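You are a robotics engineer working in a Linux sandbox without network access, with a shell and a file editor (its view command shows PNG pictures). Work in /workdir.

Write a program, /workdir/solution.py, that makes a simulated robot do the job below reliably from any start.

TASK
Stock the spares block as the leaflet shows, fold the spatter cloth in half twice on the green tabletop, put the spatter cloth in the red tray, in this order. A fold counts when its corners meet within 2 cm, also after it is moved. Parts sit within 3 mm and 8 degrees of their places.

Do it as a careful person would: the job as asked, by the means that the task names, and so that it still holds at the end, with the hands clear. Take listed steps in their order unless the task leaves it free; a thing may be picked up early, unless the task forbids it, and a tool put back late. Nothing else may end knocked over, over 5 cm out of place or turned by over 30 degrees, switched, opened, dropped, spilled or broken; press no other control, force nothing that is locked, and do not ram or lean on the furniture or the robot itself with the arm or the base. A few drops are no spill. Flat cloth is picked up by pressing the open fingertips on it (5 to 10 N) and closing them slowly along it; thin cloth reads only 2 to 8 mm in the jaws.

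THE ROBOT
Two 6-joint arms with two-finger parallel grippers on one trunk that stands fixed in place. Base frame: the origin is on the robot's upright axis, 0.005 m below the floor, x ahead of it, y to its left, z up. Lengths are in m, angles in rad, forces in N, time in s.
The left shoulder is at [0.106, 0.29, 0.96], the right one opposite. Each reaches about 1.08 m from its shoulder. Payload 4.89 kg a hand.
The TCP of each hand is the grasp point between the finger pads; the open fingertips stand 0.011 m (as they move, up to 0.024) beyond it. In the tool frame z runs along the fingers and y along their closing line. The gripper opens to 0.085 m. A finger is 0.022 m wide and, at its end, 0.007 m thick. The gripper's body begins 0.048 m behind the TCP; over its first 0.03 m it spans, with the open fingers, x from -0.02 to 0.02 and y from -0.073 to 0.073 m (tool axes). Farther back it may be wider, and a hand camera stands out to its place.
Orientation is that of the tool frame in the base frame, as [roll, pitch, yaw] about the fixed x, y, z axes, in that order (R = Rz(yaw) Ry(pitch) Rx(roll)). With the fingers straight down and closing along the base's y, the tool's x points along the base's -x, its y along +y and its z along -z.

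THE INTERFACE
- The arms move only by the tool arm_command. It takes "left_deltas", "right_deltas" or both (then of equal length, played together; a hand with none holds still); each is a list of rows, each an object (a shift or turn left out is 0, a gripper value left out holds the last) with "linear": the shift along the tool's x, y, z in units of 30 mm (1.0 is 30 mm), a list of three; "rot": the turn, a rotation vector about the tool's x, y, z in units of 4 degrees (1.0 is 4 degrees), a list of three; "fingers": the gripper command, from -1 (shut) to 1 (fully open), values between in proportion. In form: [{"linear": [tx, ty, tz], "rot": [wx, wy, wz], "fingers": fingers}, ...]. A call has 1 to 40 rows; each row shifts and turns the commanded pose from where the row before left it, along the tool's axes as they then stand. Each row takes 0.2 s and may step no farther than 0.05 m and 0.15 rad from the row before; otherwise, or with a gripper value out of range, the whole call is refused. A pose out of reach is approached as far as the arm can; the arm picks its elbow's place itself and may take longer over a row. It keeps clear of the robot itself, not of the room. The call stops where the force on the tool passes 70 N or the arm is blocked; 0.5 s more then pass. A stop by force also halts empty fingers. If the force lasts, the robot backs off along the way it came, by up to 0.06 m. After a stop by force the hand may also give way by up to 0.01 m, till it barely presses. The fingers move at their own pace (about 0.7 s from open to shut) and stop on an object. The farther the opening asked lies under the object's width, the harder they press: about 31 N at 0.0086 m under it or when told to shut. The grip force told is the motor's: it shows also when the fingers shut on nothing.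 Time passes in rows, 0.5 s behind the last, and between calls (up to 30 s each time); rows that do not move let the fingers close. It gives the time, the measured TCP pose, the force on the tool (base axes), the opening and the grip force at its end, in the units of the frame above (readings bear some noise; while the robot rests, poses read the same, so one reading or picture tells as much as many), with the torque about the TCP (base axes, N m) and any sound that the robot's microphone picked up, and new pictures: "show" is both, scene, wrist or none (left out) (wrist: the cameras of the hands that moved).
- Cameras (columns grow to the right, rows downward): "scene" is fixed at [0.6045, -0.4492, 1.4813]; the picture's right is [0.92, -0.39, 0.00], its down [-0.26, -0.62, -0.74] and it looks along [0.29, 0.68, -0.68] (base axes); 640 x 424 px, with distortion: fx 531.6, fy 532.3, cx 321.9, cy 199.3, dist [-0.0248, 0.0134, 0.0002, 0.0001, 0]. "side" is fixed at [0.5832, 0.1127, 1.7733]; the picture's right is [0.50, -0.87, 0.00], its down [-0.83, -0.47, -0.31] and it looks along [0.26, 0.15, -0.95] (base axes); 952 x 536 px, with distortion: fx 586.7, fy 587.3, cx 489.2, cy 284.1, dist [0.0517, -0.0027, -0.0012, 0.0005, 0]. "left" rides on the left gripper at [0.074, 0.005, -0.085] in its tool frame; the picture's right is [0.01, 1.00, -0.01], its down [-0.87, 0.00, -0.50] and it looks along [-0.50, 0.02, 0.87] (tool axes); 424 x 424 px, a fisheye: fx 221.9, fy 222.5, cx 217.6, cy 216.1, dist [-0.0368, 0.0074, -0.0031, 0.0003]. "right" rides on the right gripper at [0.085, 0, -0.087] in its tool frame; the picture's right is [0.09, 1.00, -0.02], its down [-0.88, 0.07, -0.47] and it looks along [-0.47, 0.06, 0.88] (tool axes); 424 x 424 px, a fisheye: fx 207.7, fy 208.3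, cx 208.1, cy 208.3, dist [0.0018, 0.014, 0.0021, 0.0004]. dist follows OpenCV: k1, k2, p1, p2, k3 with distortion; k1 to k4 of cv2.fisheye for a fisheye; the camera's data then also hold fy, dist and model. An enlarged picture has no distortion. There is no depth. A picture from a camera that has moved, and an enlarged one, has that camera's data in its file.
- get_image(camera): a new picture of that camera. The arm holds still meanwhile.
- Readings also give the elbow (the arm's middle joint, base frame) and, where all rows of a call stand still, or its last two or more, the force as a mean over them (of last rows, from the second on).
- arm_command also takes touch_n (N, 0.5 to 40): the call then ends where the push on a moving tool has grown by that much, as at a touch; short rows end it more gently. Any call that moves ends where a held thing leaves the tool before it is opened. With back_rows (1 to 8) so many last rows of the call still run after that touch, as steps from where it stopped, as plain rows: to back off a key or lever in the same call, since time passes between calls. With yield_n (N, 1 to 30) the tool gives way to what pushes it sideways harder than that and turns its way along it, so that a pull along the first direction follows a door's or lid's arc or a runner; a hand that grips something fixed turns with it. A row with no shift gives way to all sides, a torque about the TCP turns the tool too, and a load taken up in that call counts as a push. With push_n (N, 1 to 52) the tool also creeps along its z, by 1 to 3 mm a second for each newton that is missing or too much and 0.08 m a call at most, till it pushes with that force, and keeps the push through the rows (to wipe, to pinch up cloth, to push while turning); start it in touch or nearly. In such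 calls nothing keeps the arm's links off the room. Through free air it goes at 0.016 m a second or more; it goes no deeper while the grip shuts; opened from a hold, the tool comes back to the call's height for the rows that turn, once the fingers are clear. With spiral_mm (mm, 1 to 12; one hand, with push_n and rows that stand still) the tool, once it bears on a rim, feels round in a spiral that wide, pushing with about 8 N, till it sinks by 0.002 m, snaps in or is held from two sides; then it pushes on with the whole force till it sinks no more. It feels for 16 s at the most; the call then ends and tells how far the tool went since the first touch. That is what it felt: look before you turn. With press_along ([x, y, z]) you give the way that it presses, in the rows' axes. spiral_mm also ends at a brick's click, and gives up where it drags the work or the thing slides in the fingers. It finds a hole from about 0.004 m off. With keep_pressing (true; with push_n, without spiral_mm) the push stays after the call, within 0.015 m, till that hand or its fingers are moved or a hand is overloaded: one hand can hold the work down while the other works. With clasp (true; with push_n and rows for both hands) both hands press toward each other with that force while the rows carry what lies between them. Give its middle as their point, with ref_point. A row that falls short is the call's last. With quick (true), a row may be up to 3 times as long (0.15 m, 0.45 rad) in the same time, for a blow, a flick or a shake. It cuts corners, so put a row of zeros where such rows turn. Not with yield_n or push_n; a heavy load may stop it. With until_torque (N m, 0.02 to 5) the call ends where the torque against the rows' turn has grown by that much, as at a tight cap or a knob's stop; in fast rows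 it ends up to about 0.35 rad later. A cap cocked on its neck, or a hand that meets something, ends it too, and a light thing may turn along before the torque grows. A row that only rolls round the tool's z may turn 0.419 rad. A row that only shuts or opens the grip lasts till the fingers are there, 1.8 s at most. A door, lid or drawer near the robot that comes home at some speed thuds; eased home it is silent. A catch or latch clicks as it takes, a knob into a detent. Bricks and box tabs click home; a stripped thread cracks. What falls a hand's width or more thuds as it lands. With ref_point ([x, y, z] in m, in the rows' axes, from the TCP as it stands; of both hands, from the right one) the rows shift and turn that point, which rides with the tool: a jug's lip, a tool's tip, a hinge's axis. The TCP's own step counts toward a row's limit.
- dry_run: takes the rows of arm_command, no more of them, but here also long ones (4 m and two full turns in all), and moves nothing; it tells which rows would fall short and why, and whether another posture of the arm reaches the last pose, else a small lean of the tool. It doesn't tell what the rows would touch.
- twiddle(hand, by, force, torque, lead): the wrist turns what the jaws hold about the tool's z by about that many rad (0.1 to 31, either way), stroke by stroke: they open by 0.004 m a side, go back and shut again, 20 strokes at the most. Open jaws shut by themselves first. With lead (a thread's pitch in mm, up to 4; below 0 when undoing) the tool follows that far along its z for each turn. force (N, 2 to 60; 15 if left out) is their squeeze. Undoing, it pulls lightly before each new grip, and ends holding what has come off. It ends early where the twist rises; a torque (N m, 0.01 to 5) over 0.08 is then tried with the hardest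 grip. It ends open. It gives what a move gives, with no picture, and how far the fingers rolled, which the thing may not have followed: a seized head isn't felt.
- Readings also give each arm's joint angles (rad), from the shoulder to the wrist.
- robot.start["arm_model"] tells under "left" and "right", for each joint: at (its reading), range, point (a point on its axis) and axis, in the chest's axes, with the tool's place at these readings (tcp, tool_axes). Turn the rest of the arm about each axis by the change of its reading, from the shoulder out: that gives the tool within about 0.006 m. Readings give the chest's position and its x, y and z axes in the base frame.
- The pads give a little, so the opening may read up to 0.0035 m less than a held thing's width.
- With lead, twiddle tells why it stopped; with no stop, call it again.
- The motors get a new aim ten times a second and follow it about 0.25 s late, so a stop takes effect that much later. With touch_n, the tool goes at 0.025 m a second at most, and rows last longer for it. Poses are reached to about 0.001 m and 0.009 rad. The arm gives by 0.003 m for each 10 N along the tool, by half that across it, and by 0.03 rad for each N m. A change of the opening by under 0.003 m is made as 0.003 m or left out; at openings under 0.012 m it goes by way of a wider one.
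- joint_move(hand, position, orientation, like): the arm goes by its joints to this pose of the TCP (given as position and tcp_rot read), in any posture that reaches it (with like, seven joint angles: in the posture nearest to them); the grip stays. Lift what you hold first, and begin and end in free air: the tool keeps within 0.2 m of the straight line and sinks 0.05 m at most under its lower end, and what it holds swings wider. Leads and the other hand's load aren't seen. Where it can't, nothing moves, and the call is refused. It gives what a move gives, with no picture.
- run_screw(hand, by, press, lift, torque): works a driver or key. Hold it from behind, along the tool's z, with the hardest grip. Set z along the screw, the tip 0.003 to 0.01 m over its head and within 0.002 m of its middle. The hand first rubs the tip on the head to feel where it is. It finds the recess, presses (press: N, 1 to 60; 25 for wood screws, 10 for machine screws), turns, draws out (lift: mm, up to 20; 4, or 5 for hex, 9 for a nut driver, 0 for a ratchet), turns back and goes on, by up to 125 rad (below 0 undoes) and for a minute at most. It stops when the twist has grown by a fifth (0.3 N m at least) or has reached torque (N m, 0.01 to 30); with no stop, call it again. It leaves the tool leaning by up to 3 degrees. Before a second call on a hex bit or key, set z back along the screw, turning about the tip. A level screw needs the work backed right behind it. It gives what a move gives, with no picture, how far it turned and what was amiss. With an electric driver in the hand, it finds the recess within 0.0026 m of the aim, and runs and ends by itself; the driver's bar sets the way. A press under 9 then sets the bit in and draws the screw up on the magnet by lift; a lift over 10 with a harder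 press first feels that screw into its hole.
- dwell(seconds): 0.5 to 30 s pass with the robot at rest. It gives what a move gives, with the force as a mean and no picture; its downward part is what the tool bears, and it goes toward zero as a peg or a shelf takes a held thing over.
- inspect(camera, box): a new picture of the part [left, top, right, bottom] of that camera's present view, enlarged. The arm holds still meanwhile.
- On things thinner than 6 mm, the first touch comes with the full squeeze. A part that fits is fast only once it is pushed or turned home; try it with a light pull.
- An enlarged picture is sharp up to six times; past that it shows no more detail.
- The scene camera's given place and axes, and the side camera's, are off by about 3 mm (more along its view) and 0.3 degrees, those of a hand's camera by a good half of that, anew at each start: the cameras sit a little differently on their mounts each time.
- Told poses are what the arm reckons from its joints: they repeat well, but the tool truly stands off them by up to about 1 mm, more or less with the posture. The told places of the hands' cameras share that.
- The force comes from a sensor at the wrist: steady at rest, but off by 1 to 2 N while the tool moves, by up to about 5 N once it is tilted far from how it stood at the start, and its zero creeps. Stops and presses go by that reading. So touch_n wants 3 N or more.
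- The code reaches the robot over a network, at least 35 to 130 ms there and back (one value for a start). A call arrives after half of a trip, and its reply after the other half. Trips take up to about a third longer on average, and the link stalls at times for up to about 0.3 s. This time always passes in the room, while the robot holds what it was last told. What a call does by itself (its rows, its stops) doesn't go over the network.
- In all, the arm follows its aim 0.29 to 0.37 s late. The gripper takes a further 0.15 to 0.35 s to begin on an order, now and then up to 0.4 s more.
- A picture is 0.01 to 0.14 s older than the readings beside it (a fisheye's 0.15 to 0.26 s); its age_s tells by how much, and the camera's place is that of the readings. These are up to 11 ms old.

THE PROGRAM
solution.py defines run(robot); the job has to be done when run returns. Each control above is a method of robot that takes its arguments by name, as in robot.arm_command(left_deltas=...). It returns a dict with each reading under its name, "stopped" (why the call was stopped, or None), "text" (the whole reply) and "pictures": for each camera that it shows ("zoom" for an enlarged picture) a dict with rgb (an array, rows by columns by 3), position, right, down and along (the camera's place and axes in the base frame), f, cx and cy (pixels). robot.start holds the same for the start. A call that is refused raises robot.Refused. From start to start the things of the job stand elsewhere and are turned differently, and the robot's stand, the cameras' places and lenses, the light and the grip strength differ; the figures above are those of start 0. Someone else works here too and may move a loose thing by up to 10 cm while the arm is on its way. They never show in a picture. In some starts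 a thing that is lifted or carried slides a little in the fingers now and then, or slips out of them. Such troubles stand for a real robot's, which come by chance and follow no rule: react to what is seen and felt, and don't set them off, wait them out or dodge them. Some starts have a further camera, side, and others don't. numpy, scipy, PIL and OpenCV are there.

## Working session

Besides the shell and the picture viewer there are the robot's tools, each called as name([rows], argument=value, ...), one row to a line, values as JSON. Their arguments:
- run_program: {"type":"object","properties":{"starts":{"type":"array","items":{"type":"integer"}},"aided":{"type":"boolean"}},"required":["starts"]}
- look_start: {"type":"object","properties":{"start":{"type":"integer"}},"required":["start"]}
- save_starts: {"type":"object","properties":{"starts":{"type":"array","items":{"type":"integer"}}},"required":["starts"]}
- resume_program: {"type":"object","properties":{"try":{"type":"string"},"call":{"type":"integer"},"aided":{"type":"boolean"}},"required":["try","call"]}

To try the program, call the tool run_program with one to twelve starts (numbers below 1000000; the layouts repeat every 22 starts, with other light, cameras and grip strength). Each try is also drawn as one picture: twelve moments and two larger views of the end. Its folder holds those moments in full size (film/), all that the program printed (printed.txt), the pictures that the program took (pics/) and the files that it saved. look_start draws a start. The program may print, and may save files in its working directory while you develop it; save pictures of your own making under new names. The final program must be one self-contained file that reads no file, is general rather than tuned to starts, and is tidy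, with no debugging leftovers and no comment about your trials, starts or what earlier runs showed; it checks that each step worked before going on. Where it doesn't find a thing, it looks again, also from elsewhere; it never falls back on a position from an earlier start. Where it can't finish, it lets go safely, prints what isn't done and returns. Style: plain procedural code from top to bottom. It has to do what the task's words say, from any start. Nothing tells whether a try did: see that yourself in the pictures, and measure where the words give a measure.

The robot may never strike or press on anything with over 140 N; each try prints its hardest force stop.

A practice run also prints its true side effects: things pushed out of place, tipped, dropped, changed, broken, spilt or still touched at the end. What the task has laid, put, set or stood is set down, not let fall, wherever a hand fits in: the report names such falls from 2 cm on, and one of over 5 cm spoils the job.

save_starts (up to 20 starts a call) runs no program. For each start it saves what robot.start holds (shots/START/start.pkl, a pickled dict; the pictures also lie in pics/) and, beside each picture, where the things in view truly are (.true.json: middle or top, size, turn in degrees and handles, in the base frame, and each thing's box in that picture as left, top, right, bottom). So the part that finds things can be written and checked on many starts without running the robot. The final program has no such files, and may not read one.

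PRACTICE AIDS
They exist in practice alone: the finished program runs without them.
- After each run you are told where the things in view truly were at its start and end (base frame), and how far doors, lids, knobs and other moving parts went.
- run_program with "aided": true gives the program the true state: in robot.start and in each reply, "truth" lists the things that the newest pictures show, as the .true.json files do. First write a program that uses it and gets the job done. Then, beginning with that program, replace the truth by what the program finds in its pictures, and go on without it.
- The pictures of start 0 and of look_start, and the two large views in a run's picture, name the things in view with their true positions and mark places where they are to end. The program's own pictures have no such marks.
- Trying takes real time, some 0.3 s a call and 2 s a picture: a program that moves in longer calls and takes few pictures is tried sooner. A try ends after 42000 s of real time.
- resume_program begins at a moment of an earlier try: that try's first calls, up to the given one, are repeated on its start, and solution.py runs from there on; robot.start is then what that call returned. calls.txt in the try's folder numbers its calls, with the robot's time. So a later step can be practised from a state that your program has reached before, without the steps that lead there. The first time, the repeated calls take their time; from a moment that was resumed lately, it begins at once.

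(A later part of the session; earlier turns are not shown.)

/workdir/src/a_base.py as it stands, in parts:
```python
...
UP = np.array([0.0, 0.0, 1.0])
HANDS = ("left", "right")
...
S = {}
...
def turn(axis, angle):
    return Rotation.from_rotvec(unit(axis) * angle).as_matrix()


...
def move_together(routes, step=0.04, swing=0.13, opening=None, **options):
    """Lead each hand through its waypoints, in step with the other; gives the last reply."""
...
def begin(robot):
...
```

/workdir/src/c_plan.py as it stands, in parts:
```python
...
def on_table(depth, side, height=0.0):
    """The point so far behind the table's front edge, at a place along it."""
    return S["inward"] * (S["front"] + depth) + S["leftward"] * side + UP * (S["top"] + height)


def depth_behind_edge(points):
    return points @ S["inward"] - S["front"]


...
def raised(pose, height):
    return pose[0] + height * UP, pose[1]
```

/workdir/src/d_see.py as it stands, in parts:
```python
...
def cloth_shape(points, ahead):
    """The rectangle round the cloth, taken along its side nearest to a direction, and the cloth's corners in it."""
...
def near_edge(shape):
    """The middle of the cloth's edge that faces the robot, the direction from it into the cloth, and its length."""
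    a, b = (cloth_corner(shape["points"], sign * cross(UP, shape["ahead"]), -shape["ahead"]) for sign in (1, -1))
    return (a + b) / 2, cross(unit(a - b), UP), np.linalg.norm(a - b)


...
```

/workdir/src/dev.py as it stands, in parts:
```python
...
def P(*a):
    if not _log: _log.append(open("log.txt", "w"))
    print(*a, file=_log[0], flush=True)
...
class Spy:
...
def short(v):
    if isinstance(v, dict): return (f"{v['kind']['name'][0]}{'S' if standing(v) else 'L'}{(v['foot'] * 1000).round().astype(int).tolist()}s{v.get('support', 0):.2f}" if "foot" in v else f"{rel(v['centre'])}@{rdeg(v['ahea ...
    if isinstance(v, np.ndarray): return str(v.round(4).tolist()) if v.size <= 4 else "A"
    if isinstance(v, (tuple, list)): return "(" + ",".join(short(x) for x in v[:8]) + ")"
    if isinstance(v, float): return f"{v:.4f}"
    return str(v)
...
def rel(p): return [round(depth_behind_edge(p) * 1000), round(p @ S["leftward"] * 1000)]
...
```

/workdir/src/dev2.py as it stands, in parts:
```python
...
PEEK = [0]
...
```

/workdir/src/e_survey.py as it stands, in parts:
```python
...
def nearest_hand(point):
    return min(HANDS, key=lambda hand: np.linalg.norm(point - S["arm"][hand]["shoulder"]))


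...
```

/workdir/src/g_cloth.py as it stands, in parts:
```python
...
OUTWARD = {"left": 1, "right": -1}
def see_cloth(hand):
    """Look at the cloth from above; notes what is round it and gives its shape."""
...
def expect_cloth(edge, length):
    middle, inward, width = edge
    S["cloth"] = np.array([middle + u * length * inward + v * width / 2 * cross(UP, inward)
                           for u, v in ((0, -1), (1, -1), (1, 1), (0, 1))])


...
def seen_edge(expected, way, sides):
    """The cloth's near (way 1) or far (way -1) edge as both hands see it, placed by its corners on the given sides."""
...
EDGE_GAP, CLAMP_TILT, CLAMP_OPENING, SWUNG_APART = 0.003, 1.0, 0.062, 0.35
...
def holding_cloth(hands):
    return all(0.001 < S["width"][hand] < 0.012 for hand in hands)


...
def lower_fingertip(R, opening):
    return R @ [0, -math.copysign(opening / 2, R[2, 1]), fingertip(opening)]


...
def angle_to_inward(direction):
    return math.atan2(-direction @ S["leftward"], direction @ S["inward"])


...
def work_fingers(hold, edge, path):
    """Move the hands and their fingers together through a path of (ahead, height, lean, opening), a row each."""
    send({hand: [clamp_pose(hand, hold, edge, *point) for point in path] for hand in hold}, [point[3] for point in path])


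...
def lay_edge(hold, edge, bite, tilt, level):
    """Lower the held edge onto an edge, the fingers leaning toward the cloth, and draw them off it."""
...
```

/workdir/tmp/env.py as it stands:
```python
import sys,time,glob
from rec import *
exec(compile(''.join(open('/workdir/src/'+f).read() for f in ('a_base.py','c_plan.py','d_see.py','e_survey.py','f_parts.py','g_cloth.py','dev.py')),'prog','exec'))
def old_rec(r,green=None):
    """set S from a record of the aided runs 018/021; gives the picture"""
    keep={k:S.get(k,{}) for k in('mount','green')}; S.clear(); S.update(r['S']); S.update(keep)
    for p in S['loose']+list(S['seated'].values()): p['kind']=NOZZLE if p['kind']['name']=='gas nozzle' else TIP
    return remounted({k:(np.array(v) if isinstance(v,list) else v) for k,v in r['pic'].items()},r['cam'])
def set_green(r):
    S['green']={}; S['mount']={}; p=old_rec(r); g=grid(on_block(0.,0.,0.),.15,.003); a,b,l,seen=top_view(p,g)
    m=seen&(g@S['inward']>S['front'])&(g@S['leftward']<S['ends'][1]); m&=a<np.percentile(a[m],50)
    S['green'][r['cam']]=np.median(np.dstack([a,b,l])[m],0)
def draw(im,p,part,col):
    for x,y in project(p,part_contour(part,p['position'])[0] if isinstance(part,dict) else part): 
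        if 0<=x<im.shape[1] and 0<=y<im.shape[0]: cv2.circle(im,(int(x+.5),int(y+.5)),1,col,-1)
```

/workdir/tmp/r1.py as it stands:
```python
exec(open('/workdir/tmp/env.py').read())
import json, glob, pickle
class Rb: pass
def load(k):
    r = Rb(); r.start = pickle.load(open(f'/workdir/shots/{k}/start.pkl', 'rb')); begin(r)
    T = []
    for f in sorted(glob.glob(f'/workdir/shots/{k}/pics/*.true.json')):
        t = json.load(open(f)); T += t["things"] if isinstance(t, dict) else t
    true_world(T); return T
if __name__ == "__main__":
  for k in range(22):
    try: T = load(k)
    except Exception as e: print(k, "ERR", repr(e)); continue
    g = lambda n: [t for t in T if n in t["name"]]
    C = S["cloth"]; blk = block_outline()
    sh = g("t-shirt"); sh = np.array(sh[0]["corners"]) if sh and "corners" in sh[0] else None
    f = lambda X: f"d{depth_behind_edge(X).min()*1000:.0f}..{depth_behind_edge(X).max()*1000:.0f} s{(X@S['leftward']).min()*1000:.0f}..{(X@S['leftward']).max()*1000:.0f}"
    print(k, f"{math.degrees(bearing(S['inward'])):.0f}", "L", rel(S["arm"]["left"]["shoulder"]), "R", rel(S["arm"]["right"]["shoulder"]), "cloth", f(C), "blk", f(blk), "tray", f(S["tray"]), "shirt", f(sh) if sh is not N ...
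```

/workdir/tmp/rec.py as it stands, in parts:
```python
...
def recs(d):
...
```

```bash
cd /workdir; cat src/dev.py src/dev2.py src/xf.py src/xc.py src/x18.py; cat tmp/r14.py tmp/r12.py tmp/r15.py
```

```text
np.set_printoptions(precision=4, suppress=True, linewidth=200)
_log = []
def P(*a):
    if not _log: _log.append(open("log.txt", "w"))
    print(*a, file=_log[0], flush=True)
def things(r, name):
    T = r.get("truth", [])
    T = T["things"] if isinstance(T, dict) else T
    return [t for t in T if t["name"] == name]
def corners_true(cam="scene", radius=0.22, tag="", dz=0.04):
    c = S["cc"]
    view = present_view(cam)
    px = project(view, [c + [0, 0, dz] + radius * d for d in (view["right"], -view["right"], view["down"] * .7, -view["down"] * .7)])
    h, w = view["rgb"].shape[:2]
    lo = np.clip(px.min(0), 0, [w - 20, h - 20]); hi = np.clip(px.max(0), lo + 20, [w, h])
    r = S["robot"].inspect(camera=cam, box=[int(v) for v in (*lo, *hi)])
    t = things(r, "spatter cloth")[0]
    P(tag, str(t["own_corners"]).replace("0.", "."), t["top_z"], t["lies_open"], "| outline", str([c[:2] for c in t["corners"]]).replace("0.", ".")); S["outline"] = np.array(t["corners"])
    return np.array(t["own_corners"])
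def true_part(t):
    kind = NOZZLE if t["name"] == "gas nozzle" else TIP
    tl = math.radians(t["tilt"])
    axis = heading(math.radians(t["yaw"] + (90 if kind is NOZZLE else -90))) * math.sin(tl) + UP * math.cos(tl)
    return {"kind": kind, "axis": axis, "foot": np.array(t["centre"]) - axis * kind["outline"][-1, 0] * S["scale"] / 2}
def true_world(T):
    g = lambda n: [t for t in T if t["name"] == n]
    t = g("green tabletop")[0]
    n = heading(math.radians(t["yaw"] + 90)); e = cross(UP, n)
    S.update(top=t["top"][2], inward=n, leftward=e, front=n @ t["top"] - 0.35, ends=(e @ t["top"] - 0.862, e @ t["top"] + 0.862))
    b = g("spares block")[0]
    S.update(scale=b["size"][0] / 0.165, block=(*b["centre"][:2], math.radians(b["yaw"])), seated={})
    t = g("red tray")[0]; u = heading(math.radians(t["yaw"])) * t["size"][0] / 2; v = cross(UP, u)
    S["tray"] = np.array([t["top"] + u * i + v * j for i, j in ((-1, -1), (1, -1), (1, 1), (-1, 1))])
    S["cloth"] = np.array(g("spatter cloth")[0]["corners"])
    seen = {}
    for t in g("gas nozzle") + g("contact tip"): seen[tuple(t["centre"])] = true_part(t)
    S["loose"] = list(seen.values())

import pickle, sys
REC = []
class Spy:
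    def __init__(self, robot): self.r = robot; self.start = robot.start; self.Refused = robot.Refused; self.n = 0
    def __getattr__(self, name):
        def call(**k):
            r = getattr(self.r, name)(**k); self.n += 1
            S["last"] = r
            if "time_s" in r: S["t"] = r["time_s"]
            note(r)
            f = sys._getframe(1); tags = []
            while f and f.f_code.co_name != "run": tags.append(f.f_code.co_name); f = f.f_back
            if r.get("stopped") and "as much as was asked" not in r["stopped"] and "it sank" not in r["stopped"]: P("  STOP", self.n, tags[1:5], r["stopped"][:110])
            with open("texts.txt", "a") as tf: print("#", self.n, name, tags[:5], {a: (len(b) if "deltas" in a else b) for a, b in k.items()}, "\n" + r.get("text", ""), file=tf)
            if "sound" in r.get("text", ""): P("  SOUND", self.n, tags[:4], [l for l in r["text"].splitlines() if "sound" in l])
            for cam, p in r.get("pictures", {}).items():
                rec = dict(n=self.n, tags=tags, tag=S.get("tag"), cam=k.get("camera", cam), pic={a: b for a, b in p.items() if a != "rgb"}, png=cv2.imencode(".png", np.ascontiguousarray(p["rgb"]))[1].tobytes(), truth=r.get("truth"),
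                           S={a: b for a, b in S.items() if a not in ("robot", "cameras", "last", "views")})
                with open("rec.pkl", "ab") as f: pickle.dump(rec, f)
            return r
        return call
def last_truth():
    T = S["last"].get("truth", [])
    return T["things"] if isinstance(T, dict) else T

def short(v):
    if isinstance(v, dict): return (f"{v['kind']['name'][0]}{'S' if standing(v) else 'L'}{(v['foot'] * 1000).round().astype(int).tolist()}s{v.get('support', 0):.2f}" if "foot" in v else f"{rel(v['centre'])}@{rdeg(v['ahead'])} {v['length'] * 1000:.0f}x{v['width'] * 1000:.0f} f{v['fill']:.2f}" if "fill" in v else v.get("name", "{}")[:3])
    if isinstance(v, np.ndarray): return str(v.round(4).tolist()) if v.size <= 4 else "A"
    if isinstance(v, (tuple, list)): return "(" + ",".join(short(x) for x in v[:8]) + ")"
    if isinstance(v, float): return f"{v:.4f}"
    return str(v)
def trace(*names, only_bad=False, after=None):
    for name in names:
        def wrap(f, name=name):
            def g(*a, **k):
                r = f(*a, **k)
                if not only_bad or r is None or r is False or r is np.False_:
                    P(S["robot"].n, round(S.get("t", 0)), name, short(a)[:90], "->", short(r)[:60], after() if after else "")
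                return r
            return g
        globals()[name] = wrap(globals()[name])
def world():
    T = last_truth(); o = f"top {S['top']:.4f} sc {S['scale']:.3f} blk {short(S['block'])} front {S['front']:.3f}@{math.degrees(bearing(S['inward'])):.1f} ends {short(S['ends'])} seated {len(S['seated'])} loose {short(S['loose'])}"
    for t in T:
        if t["name"] == "green tabletop": o += f" TRUE top {t['top'][2]} front {heading(math.radians(t['yaw'] + 90)) @ t['top'] - 0.35:.3f}@{t['yaw'] + 90}"
    return o

def cloth_truth():
    t = [t for t in last_truth() if t["name"] == "spatter cloth"]
    if not t or "own_corners" not in t[0]: return ""
    C = np.array(t[0]["own_corners"]); C = np.c_[depth_behind_edge(C), C @ S["leftward"], C[:, 2] - S["top"]]
    return "TRUE " + str((C * 1000).round().astype(int).tolist()).replace(" ", "") + f" top {(t[0]['top_z'] - S['top']) * 1000:.0f} open {t[0]['lies_open']}"
def rel(p): return [round(depth_behind_edge(p) * 1000), round(p @ S["leftward"] * 1000)]
def rdeg(d): return round(math.degrees(math.atan2(d @ S["leftward"], d @ S["inward"])), 1)

def gaps():
    t = [t for t in last_truth() if t["name"] == "spatter cloth"]
    if not t or "own_corners" not in t[0]: return ""
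    C = np.array(t[0]["own_corners"]); D = np.linalg.norm(C[:, None] - C, axis=2) * 1000
    return f" GAP {D[0, 3]:.0f} {D[1, 2]:.0f} max {D.max():.0f}"
def st(): return cloth_truth() + gaps() + f" w {S['width']['left'] * 1000:.1f} {S['width']['right'] * 1000:.1f} g {S['grip']['left']:.0f} {S['grip']['right']:.0f}"
_le = seen_edge
def seen_edge(e, way, hands):
    r = _le(e, way, hands); P("  seen_edge", rel(e[0]), rel(r[0]), rdeg(r[1]), short(e[2]), cloth_truth()); return r
PEEK = [0]
def peek(hold):
    c = np.mean([S["pose"][h][0] for h in hold], 0)
    zoom("scene", c * [1, 1, 0.5] + [0, 0, S["top"] / 2] + 0.03 * S["inward"], 0.2); P("  peek", S["robot"].n, st())
_cc = carry_cloth
def carry_cloth(hold, edge, path, **k):
    was = holding_cloth(hold) and "opening" not in k
    r = _cc(hold, edge, path, **k)
    err = max(np.linalg.norm(S["pose"][h][0] - clamp_pose(h, hold, edge, *path[-1])[0]) for h in hold)
    if err > 0.003: P("  SHORT", S["robot"].n, round(err * 1000), short(path[-1]))
    if was and not r: P("  LOST")
    if was and (PEEK[0] or not r): peek(hold)
    return r
_co = clamp_overhang
def clamp_overhang(asides, middle):
    r = _co(asides, middle); P(S["robot"].n, "clamp", rel(middle), "->", r and (short(list(r[0].values())[0]), short(r[1])), st()); return r
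trace("see_cloth", after=lambda: cloth_truth() + gaps())
trace("slide_cloth", "see_tray", "shape_as_expected", only_bad=True)
def start(robot):
    begin(Spy(robot))
    S["robot"].get_image(camera="scene"); true_world(last_truth()); S["loose"] = []
    S["seated"] = {(k["name"], i): seated_part(k, i) for k in KINDS for i in range(4)}
    return nearest_hand(S["tray"].mean(0))

trace("seat_part", "overlook", "sight_block", "look_at_part", "take", "set_down", "hover_over_seat", "insert", "go", "update_block", "staging", only_bad=True)
trace("survey", after=lambda: world()[:200])
_run = run
def run(robot): PEEK[0] = 1; _run(Spy(robot))

def run(robot):
    PEEK[0] = 1
    try: fold_and_stow(start(robot))
    except RuntimeError as e: print("FAILED", e)
    let_go()

def run(robot):
    PEEK[0] = 1
    hand = start(robot); S["open"] = -S["inward"]; S["flat"] = 0.292
    fold_second(hand, see_cloth(hand)); see_cloth(hand)
# r14.py dirs: true corner offsets (depth, side) after each stage
exec(open('/workdir/tmp/env.py').read())
for d in sys.argv[1:]:
    o=[];last=None
    for r in recs(d):
        t=[t for t in r["truth"] if t["name"]=="spatter cloth"]
        if "see_cloth" not in r["tags"] or not t: continue
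        S.update(r["S"]); C=np.array(t[0]["own_corners"])
        if last is not None and np.abs(C-last).max()<0.003: continue
        last=C; D=np.linalg.norm(C[:,None]-C,axis=2)*1000
        f=lambda v:"%d,%d"%(round(v@S["inward"]*1000),round(v@S["leftward"]*1000))
        if D[0,3]>150: continue
        if D.max()>150: o.append(f"F1 {f(C[0]-C[3])} {f(C[1]-C[2])}" if not o else f"{D[0,3]:.0f}/{D[1,2]:.0f}")
        else:
            top=[0,3] if r["cam"]=="right" else [1,2]; bot=[1,2] if r["cam"]=="right" else [0,3]
            o.append(("" if any("F2" in x for x in o) else f"F2 {f(C[top].mean(0)-C[bot].mean(0))} max ")+f"{D.max():.0f}")
    print(d.split('/')[-1],r["cam"][0],' | '.join(o),'open',t and t[0]["lies_open"],open(d+'/printed.txt').read().strip()[:150])
    for l in open(d+'/log.txt'):
        if any(k in l for k in('STOP','SOUND','LOST','-> None','-> False')) and ' go (' not in l and 'hover_over' not in l: print('     ',l.strip()[:110])
# r12.py tag dirs: fingertip places and true corners at each picture of a stage
exec(open('/workdir/tmp/env.py').read())
for d in sys.argv[2:]:
    print('==',d); on=False
    for r in recs(d):
        if sys.argv[1] in r["tags"] and ("peek" in r["tags"] or "shape_as_expected" in r["tags"]) or (on and "see_cloth" in r["tags"] and sys.argv[1] not in r["tags"]):
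            on=sys.argv[1] in r["tags"]
            S["green"]=r["S"]["green"]; S["mount"]=r["S"]["mount"]; p=old_rec(r); o=''
            for h in HANDS if "peek" in r["tags"] else ():
                q,R=S["pose"][h]; t=q+lower_fingertip(R,S["width"][h])
                o+=f"{h[0]}{rel(t)+[round((t[2]-S['top'])*1000)]} t{math.atan2(R[:,2]@S['inward'],-R[2,2]):.2f} w{S['width'][h]*1000:.0f} "
            t=[t for t in r["truth"] if t["name"]=="spatter cloth"]
            if t: o+=' C'+str([rel(np.array(c))+[round((c[2]-S['top'])*1000)] for c in t[0]["own_corners"]])+' O'+str([rel(np.array(c)) for c in t[0]["corners"]])*("peek" not in r["tags"])
            print(r['n'],o.replace(', ',','))
from rec import *
import sys,os
d=sorted(glob.glob('/workdir/runs/*'))[-1]
R=[r for r in recs(d) if "close_up" in r["tags"] and "present_view" not in r["tags"]]
R=[r for c in os.environ.get("CAM","right left").split() for r in R if r["cam"]==c]
sheet([cv2.resize(r["pic"]["rgb"],(270,270),interpolation=cv2.INTER_AREA) for r in R],len(R)//len(os.environ.get("CAM","r l").split()),labels=[f'{r["cam"]} {r["n"]}' for r in R])
print(open(d+'/log.txt').read(),open(d+'/printed.txt').read())
```

```bash
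cd /workdir/tmp; python r12.py fold_second ../runs/047_* ../runs/048_* | cut -c1-175; grep -n "def fold_second" -A22 ../runs/048_start108/solution.py; grep -n "def lay_edge" -A14 ../runs/048_start108/solution.py
```

```text
== ../runs/047_start101
210  C[[256,152,4],[-21,156,5],[-21,151,2],[245,156,1]] O[[-22,10],[251,20],[256,152],[-21,156]]
217 l[33,130,127] t-0.36 w2 r[33,34,127] t-0.37 w3  C[[142,151,4],[42,157,141],[40,152,142],[134,148,1]] O
221 l[114,125,14] t-0.62 w2 r[116,30,14] t-0.64 w3  C[[142,151,6],[126,152,25],[125,147,27],[134,148,1]] O
225  C[[139,151,3],[138,150,4],[134,146,6],[131,148,1]] O[[3,8],[136,8],[139,151],[0,153]]
== ../runs/047_start103
204  C[[-26,97,3],[250,89,6],[245,92,3],[-20,101,0]] O[[250,89],[256,232],[-17,239],[-26,97]]
211 l[32,212,129] t-0.10 w2 r[34,120,127] t-0.33 w2  C[[41,97,145],[134,95,5],[133,101,3],[38,101,141]] O
215 l[122,216,16] t0.20 w2 r[111,125,14] t-0.60 w3  C[[118,100,29],[136,95,5],[136,101,1],[116,104,27]] O
219  C[[150,99,1],[133,93,5],[132,99,3],[146,94,8]] O[[146,94],[172,228],[27,246],[13,103]]
== ../runs/047_start109
214  C[[-26,166,0],[253,159,3],[248,165,1],[-19,173,-1]] O[[-26,166],[253,159],[256,306],[-13,311]]
221 l[30,286,129] t0.03 w3 r[34,192,128] t-0.36 w3  C[[43,166,145],[135,168,4],[134,179,2],[39,172,141]] O
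225 l[117,290,13] t0.34 w3 r[110,196,13] t-0.61 w3  C[[121,169,27],[131,167,4],[130,177,1],[118,176,25]] O
229  C[[135,171,4],[129,166,3],[128,176,1],[129,172,8]] O[[135,171],[140,314],[8,323],[-7,178]]
== ../runs/047_start90
206  C[[-27,90,5],[250,84,7],[248,85,5],[-17,84,1]] O[[-27,90],[250,84],[252,226],[-21,221]]
213 l[31,193,122] t-0.11 w3 r[33,111,121] t-0.37 w3  C[[43,90,142],[137,89,6],[136,92,4],[40,84,132]] O
217 l[109,200,15] t0.07 w3 r[110,118,13] t-0.63 w3  C[[125,98,30],[134,87,5],[132,90,1],[120,91,22]] O
221  C[[142,99,6],[132,87,6],[131,91,3],[128,87,9]] O[[132,87],[145,231],[12,237],[3,91]]
== ../runs/047_start93
210  C[[-27,50,3],[250,45,5],[247,49,3],[-20,55,-1]] O[[-27,50],[250,45],[255,187],[-18,193]]
217 l[31,161,126] t-0.10 w2 r[32,72,127] t-0.35 w2  C[[39,50,145],[133,53,5],[134,60,3],[35,53,139]] O
221 l[113,170,17] t0.21 w2 r[111,82,15] t-0.61 w2  C[[120,60,31],[141,55,7],[142,63,4],[116,63,26]] O
225  C[[150,65,5],[137,52,5],[139,60,3],[136,56,20]] O[[137,52],[165,189],[26,203],[18,59]]
== ../runs/047_start97
206  C[[-27,142,0],[251,133,2],[252,146,1],[-15,145,0]] O[[-27,142],[251,133],[253,278],[-14,283]]
213 l[32,259,129] t-0.02 w2 r[34,167,126] t-0.37 w2  C[[44,143,145],[131,130,3],[137,145,2],[39,145,136]] O
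217 l[126,249,13] t0.29 w2 r[106,162,14] t-0.56 w2  C[[115,135,29],[121,130,4],[128,144,3],[110,137,22]] O
221  C[[130,132,3],[119,129,1],[127,143,1],[121,132,7]] O[[130,132],[144,276],[19,292],[-4,149]]
== ../runs/048_start108
215  C[[-27,114,1],[251,105,6],[249,110,3],[-19,115,0]] O[[-27,114],[251,105],[255,250],[-17,250]]
222 l[35,228,124] t-0.02 w3 r[38,135,121] t-0.36 w3  C[[48,117,144],[139,109,5],[138,113,3],[44,115,137]] O
226 l[122,227,16] t0.24 w3 r[116,137,15] t-0.61 w3  C[[129,118,35],[147,111,4],[145,116,1],[125,117,29]] O
231  C[[167,112,1],[144,108,5],[143,114,3],[159,112,4]] O[[167,112],[168,247],[32,257],[23,112]]
== ../runs/048_start112
205  C[[-23,84,5],[255,84,7],[247,83,4],[-18,87,1]] O[[-23,84],[255,84],[254,224],[-19,225]]
212 l[37,200,123] t-0.12 w3 r[36,105,122] t-0.36 w2  C[[45,86,139],[146,85,6],[142,87,4],[42,90,136]] O
216 l[122,205,15] t0.16 w3 r[122,109,14] t-0.62 w2  C[[133,89,28],[142,82,5],[136,84,1],[130,93,27]] O
221  C[[146,86,5],[139,81,5],[135,83,2],[140,89,8]] O[[139,81],[156,224],[23,236],[9,92]]
== ../runs/048_start115
227  C[[-25,43,3],[251,34,5],[252,39,3],[-17,41,1]] O[[-25,43],[251,34],[257,178],[-14,180]]
234 l[36,158,129] t-0.05 w3 r[38,63,129] t-0.34 w2  C[[43,44,144],[142,44,5],[145,50,3],[40,42,139]] O
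238 l[129,165,15] t0.29 w3 r[123,70,15] t-0.60 w2  C[[130,50,29],[150,55,4],[151,61,1],[125,50,23]] O
243  C[[173,54,13],[148,50,4],[151,55,1],[154,46,21]] O[[27,42],[173,54],[171,172],[33,191]]
== ../runs/048_start125
206  C[[-26,99,-3],[250,88,3],[244,92,1],[-24,105,-6]] O[[250,88],[252,232],[-13,244],[-26,99]]
213 l[35,221,128] t-0.10 w2 r[37,121,125] t-0.34 w2  C[[44,99,144],[138,93,4],[138,100,1],[42,106,144]] O
217 l[123,218,14] t0.19 w2 r[115,120,13] t-0.60 w2  C[[124,97,30],[127,91,6],[129,99,3],[124,104,31]] O
222  C[[140,96,4],[126,91,4],[128,98,1],[141,103,6]] O[[140,96],[151,237],[17,250],[8,104]]
== ../runs/048_start89
232  C[[-28,139,0],[252,137,3],[251,151,4],[-15,142,0]] O[[-28,139],[252,137],[251,281],[-20,279]]
239 l[37,252,123] t-0.22 w2 r[36,159,121] t-0.36 w2  C[[46,140,142],[144,135,3],[147,149,4],[41,142,132]] O
243 l[124,255,16] t0.05 w2 r[119,161,13] t-0.60 w2  C[[132,142,31],[137,133,4],[140,147,3],[126,144,24]] O
248  C[[149,140,4],[137,133,3],[140,147,2],[138,139,8]] O[[149,140],[154,279],[23,293],[10,148]]
== ../runs/048_start94
239  C[[258,174,3],[-17,179,2],[-18,167,2],[249,172,1]] O[[-19,32],[255,37],[258,174],[-17,179]]
246 l[36,155,127] t-0.37 w2 r[36,52,127] t-0.36 w3  C[[143,164,3],[45,180,141],[43,167,143],[133,162,1]] O
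250 l[122,140,14] t-0.65 w2 r[116,37,14] t-0.61 w3  C[[142,164,4],[136,163,25],[133,152,28],[133,161,1]] O
254  C[[138,166,3],[143,165,4],[141,154,6],[129,163,1]] O[[137,18],[143,165],[8,169],[3,23]]
1622:def fold_second(hand, shape):
1623-    """Turn the strip end on, draw it toward the robot by its near corners and turn these over onto the far ones."""
1624-    along = shape["ahead"] if shape["length"] > shape["width"] else cross(UP, shape["ahead"])
1625-    along = along * OUTWARD[hand] * np.sign(cross(UP, along) @ S["open"])
1626-    shape = turn_to_edge(hand, shape, along, STRIP_OVERHANG, at_corners(S["flat"] / 2, STRIP_INSET))
1627-    near = shape and near_edge(shape)
1628-    clamped = near and clamp_overhang(at_corners(near[2], STRIP_INSET), near[0])
1629-    if not clamped:
1630-        return
1631-    (hold, bite), half = clamped, shape["length"] / 2
1632-    crease = on_table(0.02, near[0] @ S["leftward"])
1633-    far = (on_table(half, (shape["centre"] + half * shape["ahead"]) @ S["leftward"]), shape["ahead"], near[2])
1634-    arc = [((bite - half) * math.cos(angle), (half - bite) * math.sin(angle), 0.6 - 0.55 * angle)
1635-           for angle in np.linspace(0.2, 1.7, 7)]
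1636-    if carry_cloth(hold, (crease, S["inward"], 0), arc, step=0.012):
1637-        far = seen_edge(far, -1, [hand])
1638-    hold = {name: (aside, max(swing, -0.35)) for name, (aside, swing) in hold.items()}
1639-    lay_edge(hold, (far[0], turn(UP, -angle_to_inward(near[1])) @ far[1], 0), bite + 0.003, -0.6, 0.008)
1640-    expect_cloth(far, -half)
1641-    S["open"] = S["inward"] + OUTWARD[hand] * S["leftward"]
1642-
1643-
1644-def diagonal(shape, direction):
1584:def lay_edge(hold, edge, bite, tilt, level):
1585-    """Lower the held edge onto an edge, the fingers leaning toward the cloth, and draw them off it."""
1586-    way = math.copysign(1, tilt)
1587-    path = [(way * (bite + ahead), level + height, share * tilt)
1588-            for ahead, height, share in ((0.032, 0.05, 0.7), (0.012, 0.022, 1), (0.007, 0.006, 1))]
1589-    carry_cloth(hold, edge, path, step=0.012)
1590-    work_fingers(hold, edge, [(*path[-1], opening) for opening in (0.014, 0.018, 0.022, 0.022)])
1591-    upright = [hand for hand in hold if way * S["aim"][hand][1][:, 2] @ edge[1] < 0.2]
1592-    if upright:
1593-        move_together({hand: [raised(S["aim"][hand], 0.6 * bite)] for hand in upright}, step=0.006)
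1594-    carry_cloth(hold, edge, [(-0.008 * way, level + height, tilt, 0.022) for height in (bite + 0.007, 0.09)], step=0.01)
1595-
1596-
1597-# ---------------------------------------------------------------- folding the cloth and putting it away
1598-
```

```bash
cd /workdir/tmp; sed -i 's/\*("peek" not in r\["tags"\])//' r12.py; python r12.py fold_second ../runs/047_* ../runs/048_* | grep -v '^[0-9]*  C\[\[-\|^[0-9]*  C\[\[25' | sed -E 's/ w[0-9]+//g; s/C\[\[([-0-9]+),[^]]*\],\[([-0-9]+),[^]]*\],\[([-0-9]+),[^]]*\],\[([-0-9]+),[^]]*\]\]/C \1 \2 \3 \4/' | cut -c1-175
```

```text
== ../runs/047_start101
217 l[33,130,127] t-0.36 r[33,34,127] t-0.37  C 142 42 40 134 O[[2,12],[135,11],[142,151],[1,158]]
221 l[114,125,14] t-0.62 r[116,30,14] t-0.64  C 142 126 125 134 O[[137,11],[142,151],[11,155],[7,10]]
225  C 139 138 134 131 O[[3,8],[136,8],[139,151],[0,153]]
== ../runs/047_start103
211 l[32,212,129] t-0.10 r[34,120,127] t-0.33  C 41 134 133 38 O[[-1,94],[134,95],[139,240],[6,240]]
215 l[122,216,16] t0.20 r[111,125,14] t-0.60  C 118 136 136 116 O[[136,95],[145,238],[22,243],[23,99]]
219  C 150 133 132 146 O[[146,94],[172,228],[27,246],[13,103]]
== ../runs/047_start109
221 l[30,286,129] t0.03 r[34,192,128] t-0.36  C 43 135 134 39 O[[3,162],[135,168],[133,317],[-1,311]]
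225 l[117,290,13] t0.34 r[110,196,13] t-0.61  C 121 131 130 118 O[[131,167],[135,316],[6,318],[2,172]]
229  C 135 129 128 129 O[[135,171],[140,314],[8,323],[-7,178]]
== ../runs/047_start90
213 l[31,193,122] t-0.11 r[33,111,121] t-0.37  C 43 137 136 40 O[[-4,79],[137,89],[140,233],[3,227]]
217 l[109,200,15] t0.07 r[110,118,13] t-0.63  C 125 134 132 120 O[[15,90],[134,87],[142,233],[15,235]]
221  C 142 132 131 128 O[[132,87],[145,231],[12,237],[3,91]]
== ../runs/047_start93
217 l[31,161,126] t-0.10 r[32,72,127] t-0.35  C 39 133 134 35 O[[133,53],[137,197],[4,196],[-2,49]]
221 l[113,170,17] t0.21 r[111,82,15] t-0.61  C 120 141 142 116 O[[27,52],[141,55],[140,197],[19,197]]
225  C 150 137 139 136 O[[137,52],[165,189],[26,203],[18,59]]
== ../runs/047_start97
213 l[32,259,129] t-0.02 r[34,167,126] t-0.37  C 44 131 137 39 O[[131,130],[141,277],[7,283],[-4,137]]
217 l[126,249,13] t0.29 r[106,162,14] t-0.56  C 115 121 128 110 O[[121,130],[140,276],[21,292],[-1,149]]
221  C 130 119 127 121 O[[130,132],[144,276],[19,292],[-4,149]]
== ../runs/048_start108
222 l[35,228,124] t-0.02 r[38,135,121] t-0.36  C 48 139 138 44 O[[139,109],[150,254],[18,257],[3,110]]
226 l[122,227,16] t0.24 r[116,137,15] t-0.61  C 129 147 145 125 O[[147,111],[151,252],[32,257],[26,112]]
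231  C 167 144 143 159 O[[167,112],[168,247],[32,257],[23,112]]
== ../runs/048_start112
212 l[37,200,123] t-0.12 r[36,105,122] t-0.36  C 45 146 142 42 O[[1,81],[146,85],[148,227],[7,227]]
216 l[122,205,15] t0.16 r[122,109,14] t-0.62  C 133 142 136 130 O[[142,82],[154,225],[25,234],[22,89]]
221  C 146 139 135 140 O[[139,81],[156,224],[23,236],[9,92]]
== ../runs/048_start115
234 l[36,158,129] t-0.05 r[38,63,129] t-0.34  C 43 142 145 40 O[[9,35],[142,44],[146,189],[15,184]]
238 l[129,165,15] t0.29 r[123,70,15] t-0.60  C 130 150 151 125 O[[31,39],[150,55],[152,187],[32,188]]
243  C 173 148 151 154 O[[27,42],[173,54],[171,172],[33,191]]
== ../runs/048_start125
213 l[35,221,128] t-0.10 r[37,121,125] t-0.34  C 44 138 138 42 O[[6,93],[138,93],[143,239],[6,240]]
217 l[123,218,14] t0.19 r[115,120,13] t-0.60  C 124 127 129 124 O[[127,91],[146,237],[15,248],[9,102]]
222  C 140 126 128 141 O[[140,96],[151,237],[17,250],[8,104]]
== ../runs/048_start89
239 l[37,252,123] t-0.22 r[36,159,121] t-0.36  C 46 144 147 41 O[[144,135],[148,280],[13,285],[2,139]]
243 l[124,255,16] t0.05 r[119,161,13] t-0.60  C 132 137 140 126 O[[137,133],[152,280],[27,292],[23,146]]
248  C 149 137 140 138 O[[149,140],[154,279],[23,293],[10,148]]
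== ../runs/048_start94
246 l[36,155,127] t-0.37 r[36,52,127] t-0.36  C 143 45 43 133 O[[134,24],[143,164],[3,173],[6,26]]
250 l[122,140,14] t-0.65 r[116,37,14] t-0.61  C 142 136 133 133 O[[128,15],[142,164],[15,171],[7,22]]
254  C 138 143 141 129 O[[137,18],[143,165],[8,169],[3,23]]
```

```bash
cd /workdir
grep -h "clamp\|see_cloth" runs/048_start108/log.txt runs/048_start115/log.txt runs/047_start93/log.txt runs/047_start103/log.txt| cut -c1-110; cat tmp/kin.py
```

```text
169 324 see_cloth (right) -> [192, 118]@-0.1 306x278 f0.96 TRUE [[43,261,1],[42,-17,2],[334,-1,1],[331,244,1]]
177 350 see_cloth (right) -> [193, 123]@0.2 306x279 f0.95 TRUE [[43,263,1],[44,-15,2],[335,2,1],[331,247,1]] t
188 373 see_cloth (right) -> [131, 172]@-0.0 306x285 f0.95 TRUE [[-18,313,-4],[-20,34,-3],[270,45,1],[270,296,
193 clamp [-20, 172] -> ('(0.1095,0.0000)', '0.0174') TRUE [[-15,314,11],[-20,35,15],[267,42,1],[268,296,1]] t
205 413 see_cloth (right) -> [102, 175]@-1.1 152x284 f0.96 TRUE [[44,318,3],[30,40,6],[35,42,3],[43,309,1]] to
215 435 see_cloth (right) -> [116, 173]@-0.8 286x153 f0.96 TRUE [[-27,114,1],[251,105,6],[249,110,3],[-19,115,
220 clamp [-25, 181] -> ('(0.0462,-0.3500)', '0.0178') TRUE [[-27,118,21],[243,107,5],[241,111,3],[-19,116,14]
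231 472 see_cloth (right) -> [100, 181]@-2.7 146x156 f0.95 TRUE [[167,112,1],[144,108,5],[143,114,3],[159,112,
242 498 see_cloth (right) -> [63, 182]@-40.3 155x149 f0.95 TRUE [[-32,173,-8],[-23,193,3],[-18,191,1],[-31,177
247 clamp [-32, 176] -> ('(0,0.0000)', '0.0287') TRUE [[-32,169,18],[-22,192,12],[-17,190,8],[-32,173,19]] top
262 536 see_cloth (right) -> [340, 454]@-18.7 167x160 f0.95 TRUE [[253,404,5],[253,427,8],[256,426,6],[256,408
181 361 see_cloth (right) -> [248, 53]@5.2 306x279 f0.96 TRUE [[87,182,1],[113,-96,2],[403,-52,1],[377,192,1]]
189 386 see_cloth (right) -> [248, 49]@4.6 307x279 f0.96 TRUE [[86,178,1],[111,-100,2],[401,-59,1],[376,185,1]
200 411 see_cloth (right) -> [131, 78]@-0.0 307x282 f0.96 TRUE [[-19,217,-5],[-20,-60,-3],[271,-47,1],[267,204
205 clamp [-21, 77] -> ('(0.1093,-0.4500)', '0.0133') TRUE [[-17,216,20],[-22,-57,6],[263,-51,1],[264,204,1]] 
217 453 see_cloth (right) -> [110, 84]@-0.7 152x287 f0.95 TRUE [[48,227,3],[39,-49,5],[42,-50,3],[47,219,1]] t
227 474 see_cloth (right) -> [118, 102]@-1.1 287x154 f0.96 TRUE [[-25,43,3],[251,34,5],[252,39,3],[-17,41,1]] 
232 clamp [-23, 111] -> ('(0.0476,-0.6500)', '0.0134') TRUE [[-25,44,14],[237,31,5],[240,38,3],[-18,43,8]] top
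243 512 see_cloth (right) -> [103, 112]@-3.9 154x157 f0.93 TRUE [[173,54,13],[148,50,4],[151,55,1],[154,46,21]
254 537 see_cloth (right) -> [65, 113]@-39.7 157x162 f0.92 TRUE [[-29,91,-11],[-16,120,4],[-14,114,1],[-25,115
259 clamp [-27, 103] -> ('(0,0.0000)', '0.0239') TRUE [[-35,88,20],[-21,120,11],[-17,115,9],[-34,115,19]] top 
274 576 see_cloth (right) -> [327, 336]@6.4 162x170 f0.90 TRUE [[286,247,5],[269,278,8],[275,278,5],[266,272,8
164 346 see_cloth (right) -> [249, 60]@5.5 307x280 f0.96 TRUE [[88,186,1],[116,-92,2],[405,-47,1],[378,197,1]]
172 374 see_cloth (right) -> [247, 56]@5.0 306x279 f0.96 TRUE [[86,182,1],[113,-96,2],[403,-52,1],[376,192,1]]
183 400 see_cloth (right) -> [130, 84]@0.5 308x283 f0.95 TRUE [[-19,222,-3],[-20,-57,-2],[272,-42,1],[268,208,
188 clamp [-20, 82] -> ('(0.1076,-0.4500)', '0.0123') TRUE [[-17,220,19],[-22,-54,7],[261,-48,1],[263,207,1]] 
200 443 see_cloth (right) -> [118, 86]@-1.6 151x286 f0.97 TRUE [[56,229,3],[44,-46,6],[48,-45,3],[59,222,1]] t
210 465 see_cloth (right) -> [115, 114]@-1.0 287x152 f0.97 TRUE [[-27,50,3],[250,45,5],[247,49,3],[-20,55,-1]]
215 clamp [-24, 117] -> ('(0.0447,-0.6500)', '0.0142') TRUE [[-27,52,16],[238,41,5],[240,50,3],[-20,55,10]] to
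225 502 see_cloth (right) -> [91, 127]@-4.3 146x156 f0.93 TRUE [[150,65,5],[137,52,5],[139,60,3],[136,56,20]] 
236 528 see_cloth (right) -> [59, 132]@-43.5 158x145 f0.96 TRUE [[-31,119,-7],[-29,145,4],[-24,139,1],[-29,138
241 clamp [-31, 133] -> ('(0,0.0000)', '0.0275') TRUE [[-37,115,24],[-31,145,24],[-27,139,19],[-37,133,30]] to
256 569 see_cloth (right) -> [334, 342]@11.8 160x149 f0.95 TRUE [[291,257,5],[271,277,8],[276,277,6],[278,268,
158 288 see_cloth (right) -> [248, 72]@-3.2 305x278 f0.95 TRUE [[107,221,2],[93,-56,2],[387,-54,1],[393,191,1]
166 314 see_cloth (right) -> [248, 70]@-2.6 304x279 f0.95 TRUE [[106,217,2],[91,-60,2],[384,-59,1],[392,185,1]
177 340 see_cloth (right) -> [129, 128]@0.2 305x282 f0.96 TRUE [[-21,268,-5],[-21,-10,-3],[269,2,1],[266,253,1
182 clamp [-19, 129] -> ('(0.1069,-0.4500)', '0.0114') TRUE [[-17,266,20],[-22,-8,7],[263,-2,1],[263,253,1]] t
194 382 see_cloth (right) -> [118, 132]@-4.8 151x283 f0.97 TRUE [[65,278,4],[37,3,5],[41,6,3],[67,270,1]] top 
204 404 see_cloth (right) -> [116, 158]@-1.8 284x151 f0.97 TRUE [[-26,97,3],[250,89,6],[245,92,3],[-20,101,0]]
209 clamp [-22, 167] -> ('(0.0463,-0.6500)', '0.0121') TRUE [[-26,99,16],[241,88,5],[241,94,3],[-21,102,10]] t
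219 442 see_cloth (right) -> [94, 165]@-7.0 150x156 f0.93 TRUE [[150,99,1],[133,93,5],[132,99,3],[146,94,8]] t
229 467 see_cloth (right) -> [65, 168]@-41.6 158x147 f0.95 TRUE [[-27,155,-8],[-20,178,4],[-15,174,1],[-28,161
234 clamp [-28, 166] -> ('(0,0.0000)', '0.0250') TRUE [[-29,152,17],[-20,178,12],[-16,174,9],[-33,157,20]] top
249 507 see_cloth (right) -> [321, 403]@15.6 162x150 f0.97 TRUE [[279,320,5],[264,341,8],[270,340,5],[273,321,
__name__="x"; exec(open('r1.py').read())
exec(open('r8.py').read().split('for k in')[0].split('\n',1)[1])
LOG=[]
def send(paths,openings=(),**o):
    tag=[f.function for f in __import__('inspect').stack(0)[1:7] if f.function in('slide_cloth','clamp_overhang','lay_edge','fold_first','fold_second','carry_to_tray','go_high','see_tray','feel_edge')]
    bad={h:sum(not reaches(h,*p,margin=0.002) for p in P) for h,P in paths.items()}
    n=len(list(paths.values())[0])
    g=min(gap({h:(paths[h][i] if h in paths else S["pose"][h]) for h in HANDS}) for i in range(0,n,3))
    cl=min(clearance(p,0.022,obstacles(on_block(0.,0.,0.))) for P in paths.values() for p in P)
    if cl<0.01: LOG.append(f"{tag[0]}:CL{cl*1000:.0f}")
    if tag[:2]==['lay_edge','fold_second'] and len(openings)==4: R=paths['left'][-1][1]; LOG.append('t%.2f g%d'%(math.atan2(R[:,2]@S['inward'],-R[2,2]),g))
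    if any(bad.values()) or g<8: LOG.append(f"{'/'.join(t[:9] for t in tag)}:{''.join(h[0]+str(b) for h,b in bad.items() if b)}{' g%d'%g if g<8 else ''}")
    for h,P in paths.items(): S["aim"][h]=S["pose"][h]=P[-1]
    return {"stopped":None}
def holding_cloth(h): return True
def look(h): return None
def cloth_points(*a): return S["cloth"]
def find_tray(*a): return 0.03,S["tray"]
def seen_edge(e,*a): return e
def see_cloth(hand):
    centre = at_height(rectangle(S["cloth"]).mean(0), S["top"])
    spot = on_table(np.clip(depth_behind_edge(centre) + 0.05, 0.14, 0.42), centre @ S["leftward"])
    go_high({hand: view_pose(hand, spot, 0.16 + np.ptp(S["cloth"] @ S["inward"]) / 2)})
    return cloth_shape(S["cloth"],S["inward"])
_co=clamp_overhang
def clamp_overhang(a,m):
    r=_co(a,m); LOG.append(f"[{rel(m)[1]} {min(s for _,s in r[0].values()):.2f}]" if r else "NOHOLD"); return r
for k in map(int,sys.argv[1:] or range(22)):
    T=load(k); S["loose"]=[]; S["seated"]={(q["name"],i):seated_part(q,i) for q in KINDS for i in range(4)}
    pts=[obstacles(on_block(0.,0.,0.))[:,:3]]+[np.linspace(a,b,20) for a,b in zip(S["tray"],np.roll(S["tray"],1,0))]
    for t in T:
        if "shirt" in t["name"] and "corners" in t: C=np.array(t["corners"]); pts+=[np.linspace(a,b,20) for a,b in zip(C,np.roll(C,1,0))]
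    S["clutter"]=np.vstack(pts); hand=nearest_hand(S["tray"].mean(0)); S["open"]=-S["inward"]; go_high({}); LOG.clear()
    s=see_cloth(hand); S["flat"]=s["length"]; s0=rel(s["centre"])
    for f in (fold_first,fold_second,carry_to_tray): f(hand,see_cloth(hand))
    print(k,hand[0],s0,' '.join(LOG))
```

```bash
cd /workdir; cat > tmp/state.py <<'E'
# state.py run call: bake the program's state at a call of an earlier run into src/xs.py (resume(robot) restores it)
exec(open('/workdir/tmp/env.py').read())
import base64, zlib
last=None
for r in recs('/workdir/runs/'+sys.argv[1]):
    if r["n"]>int(sys.argv[2]): break
    last=r
s={k:v for k,v in last["S"].items() if k not in("pose","width","grip","aim","arm")}
if "clutter" in s: s["clutter"]=s["clutter"][::max(1,len(s["clutter"])//1500)]
b=base64.b64encode(zlib.compress(pickle.dumps(s))).decode()
open('/workdir/src/xs.py','w').write(f'''
import base64, zlib
def start(robot):
    begin(Spy(robot)); S.update(pickle.loads(zlib.decompress(base64.b64decode("{b}")))); S["cameras"] = {{}}
    return nearest_hand(S["tray"].mean(0))
''')
print(last["n"],len(b),list(s))
E
cd tmp; python state.py 048_start108 222; cd ..
python - <<'E'
import re
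p='/workdir/src/g_cloth.py'; s=open(p).read()
open('/workdir/tmp/g_cloth_pin.py','w').write(s)
a=s.index('def lay_edge'); b=s.index('# ---------------------------------------------------------------- folding the cloth')
s=s[:a]+'''def lay_edge(hold, edge, bite, tilt, level):
    """Lower the held edge onto an edge, the fingers leaning toward the cloth, and draw them off it."""
    way = math.copysign(1, tilt)
    path = [(way * (bite + ahead), level + height, share * tilt) for ahead, height, share in LANDING[way > 0]]
    carry_cloth(hold, edge, path, step=0.012)
    work_fingers(hold, edge, [(*path[-1], opening) for opening in (0.014, 0.018, 0.022, 0.022)])
    upright = [hand for hand in hold if way * S["aim"][hand][1][:, 2] @ edge[1] < 0.2]
    if upright:
        move_together({hand: [raised(S["aim"][hand], 0.6 * bite)] for hand in upright}, step=0.006)
    carry_cloth(hold, edge, [(-0.008 * way, level + height, tilt, 0.022) for height in (bite + 0.006, 0.09)], step=0.01)


LANDING = {True: ((0.032, 0.05, 0.7), (0.012, 0.022, 1), (0.007, 0.006, 1)),
           False: ((0.06, 0.05, 0.8), (0.025, 0.015, 1), (0.007, 0.006, 1))}


'''+s[b:]
a=s.index('    (hold, bite), half = clamped'); b=s.index('    expect_cloth(far, -half)')
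s=s[:a]+'''    turn_over(hand, shape, near, *clamped)


def turn_over(hand, shape, near, hold, bite):
    half = shape["length"] / 2
    crease = on_table(0.03, near[0] @ S["leftward"])
    far = (on_table(half + 0.01, (shape["centre"] + half * shape["ahead"]) @ S["leftward"]), shape["ahead"], near[2])
    arc = [((bite - half) * math.cos(angle), (half - bite) * math.sin(angle), 0.6 - 0.6 * angle)
           for angle in np.linspace(0.2, 1.2, 5)]
    if carry_cloth(hold, (crease, S["inward"], 0), arc, step=0.012):
        far = seen_edge(far, -1, [hand])
    edge = (far[0], turn(UP, -angle_to_inward(near[1])) @ far[1], 0)
    carry_cloth(hold, edge, [(-half, half - bite - 0.01, -0.3)], step=0.012)
    hold = {name: (aside, max(swing, -0.35)) for name, (aside, swing) in hold.items()}
    lay_edge(hold, edge, bite + 0.003, -0.6, 0.008)
'''+s[b:]
open(p,'w').write(s)
E
cat > src/x22.py <<'E'

_cc2 = carry_cloth
def carry_cloth(hold, edge, path, **k):
    if len(path) != 3 or not holding_cloth(hold): return _cc2(hold, edge, path, **k)
    return all([_cc2(hold, edge, [p], **k) for p in path]) if STEPWISE else _cc2(hold, edge, path, **k)
STEPWISE = 0
def run(robot):
    PEEK[0] = 1
    hand = start(robot)
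    tips = {h: S["pose"][h][0] + lower_fingertip(S["pose"][h][1], 0) for h in HANDS}
    a = np.linalg.norm(tips["left"] - tips["right"]) / 2
    hold = {h: (OUTWARD[h] * a, round(20 * math.asin(S["pose"][h][1][:, 2] @ S["leftward"] / math.sin(CLAMP_TILT))) / 20) for h in HANDS}
    shape = cloth_shape(S["cloth"], S["inward"]); near = near_edge(shape)
    bite = -depth_behind_edge(near[0]) - EDGE_GAP - 0.011 * abs(math.sin(hold["left"][1]))
    P(short(shape), rel(near[0]), rel((tips["left"] + tips["right"]) / 2), bite, hold)
    turn_over(hand, shape, near, hold, bite); see_cloth(hand)
E
./mk dev2 xs x22; sed -n '/^def cloth_shape/,/^def find_tray/p' src/d_see.py
```

```text
222 13324 ['mount', 'green', 'loose', 'seated', 'scale', 'top', 'block', 'cloth', 'taken', 'tray', 't', 'inward', 'leftward', 'front', 'ends', 'clutter', 'flat', 'open']
def cloth_shape(points, ahead):
    """The rectangle round the cloth, taken along its side nearest to a direction, and the cloth's corners in it."""
    box = rectangle(points)
    sides = box - np.roll(box, 1, 0)
    ahead = max(map(unit, sides), key=lambda side: side @ ahead)
    left = cross(UP, ahead)
    length, width, outline = abs(sides @ ahead).max(), abs(sides @ left).max(), hull(points)
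    return {"centre": at_height(box.mean(0), S["top"]), "ahead": ahead, "length": length, "width": width,
            "fill": cv2.contourArea(np.float32(outline[:, :2])) / (length * width), "outline": outline, "points": points}


def cloth_corner(points, u, v):
    """Where the two sides of the cloth meet that face in two directions."""
    close = points[np.linalg.norm(points - points[np.argmax(points @ (u + v))], axis=1) < 0.012]
    return at_height(u * (close @ u).max() + v * (close @ v).max(), S["top"])


def near_edge(shape):
    """The middle of the cloth's edge that faces the robot, the direction from it into the cloth, and its length."""
    a, b = (cloth_corner(shape["points"], sign * cross(UP, shape["ahead"]), -shape["ahead"]) for sign in (1, -1))
    return (a + b) / 2, cross(unit(a - b), UP), np.linalg.norm(a - b)


def clutter(picture, centre):
    """The points round a place on the table that things other than the cloth cover."""
    points = grid(at_height(centre, S["top"]), 0.36, 0.004)
    red, blue, light, seen = top_view(picture, points)
    other = seen & ((blue > 0.15) | (red > 0.7)) & (depth_behind_edge(points) > 0.01)
    return np.vstack([points[ndimage.binary_opening(other, iterations=2)], obstacles(on_block(0.0, 0.0, 0.0))[:, :3]])


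def hull(points):
    return points[cv2.convexHull(np.float32(points[:, :2]), returnPoints=False)[:, 0]]
```

resume_program(try="048_start108", call=220, aided=true)

```text
start 108: the program ran to its end; ended at 472 s after 14 calls; force stops 0; side effects: none; picture: runs/052_start108/film.png
truly, at the start (base frame, m): spares block middle [0.898, -0.146, 0.767], turned -116.0 degrees; gas nozzle middle [0.838, -0.044, 0.769], turned -120.0 degrees; contact tip middle [0.76, -0.191, 0.75], turned 43.0 degrees; gas nozzle middle [0.816, -0.138, 0.769], turned -116.0 degrees; contact tip middle [0.744, -0.296, 0.75], turned 49.0 degrees; gas nozzle middle [0.736, -0.144, 0.769], turned 33.0 degrees; contact tip middle [0.82, -0.242, 0.75], turned 49.0 degrees; gas nozzle middle [0.999, -0.095, 0.769], turned 75.0 degrees; contact tip middle [0.743, -0.239, 0.75], turned 36.0 degrees; spatter cloth middle [0.676, -0.446, 0.746], its own corners [[0.66, -0.245, 0.746], [0.473, -0.451, 0.747], [0.701, -0.636, 0.746], [0.863, -0.451, 0.746]], 96% lying open; green tabletop top [0.538, -0.833, 0.745], turned -132.0 degrees; red tray top [1.004, -0.313, 0.749], turned -156.0 degrees; blue work t-shirt middle [0.382, -0.733, 0.767], its own corners (two of the hem, then the upper outer ends) [[0.57, -0.636, 0.746], [0.419, -0.688, 0.746], [0.445, -0.835, 0.757], [0.523, -0.69, 0.761]], the middle of its top edge [0.284, -0.862, 0.786], 23% lying open; round frame foot middle [0.791, 0.504, 0.764], turned -42.0 degrees
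truly, at the end (base frame, m): spares block middle [0.893, -0.147, 0.767], turned -118.0 degrees; gas nozzle middle [0.902, -0.173, 0.791], turned -77.0 degrees; contact tip middle [0.886, -0.121, 0.777], turned 60.0 degrees; gas nozzle middle [0.92, -0.139, 0.791], turned -55.0 degrees; contact tip middle [0.849, -0.189, 0.777], turned 134.0 degrees; gas nozzle middle [0.883, -0.207, 0.791], turned 82.0 degrees; contact tip middle [0.904, -0.087, 0.777], turned 30.0 degrees; gas nozzle middle [0.938, -0.105, 0.791], turned 96.0 degrees; contact tip middle [0.867, -0.155, 0.777], turned 91.0 degrees; spatter cloth middle [0.649, -0.343, 0.75], its own corners [[0.639, -0.431, 0.75], [0.637, -0.438, 0.749], [0.64, -0.433, 0.747], [0.63, -0.429, 0.752]], 26% lying open; green tabletop top [0.538, -0.833, 0.745], turned -132.0 degrees; red tray top [1.004, -0.313, 0.749], turned -156.0 degrees; red tray middle [1.004, -0.313, 0.763], turned -156.0 degrees
```

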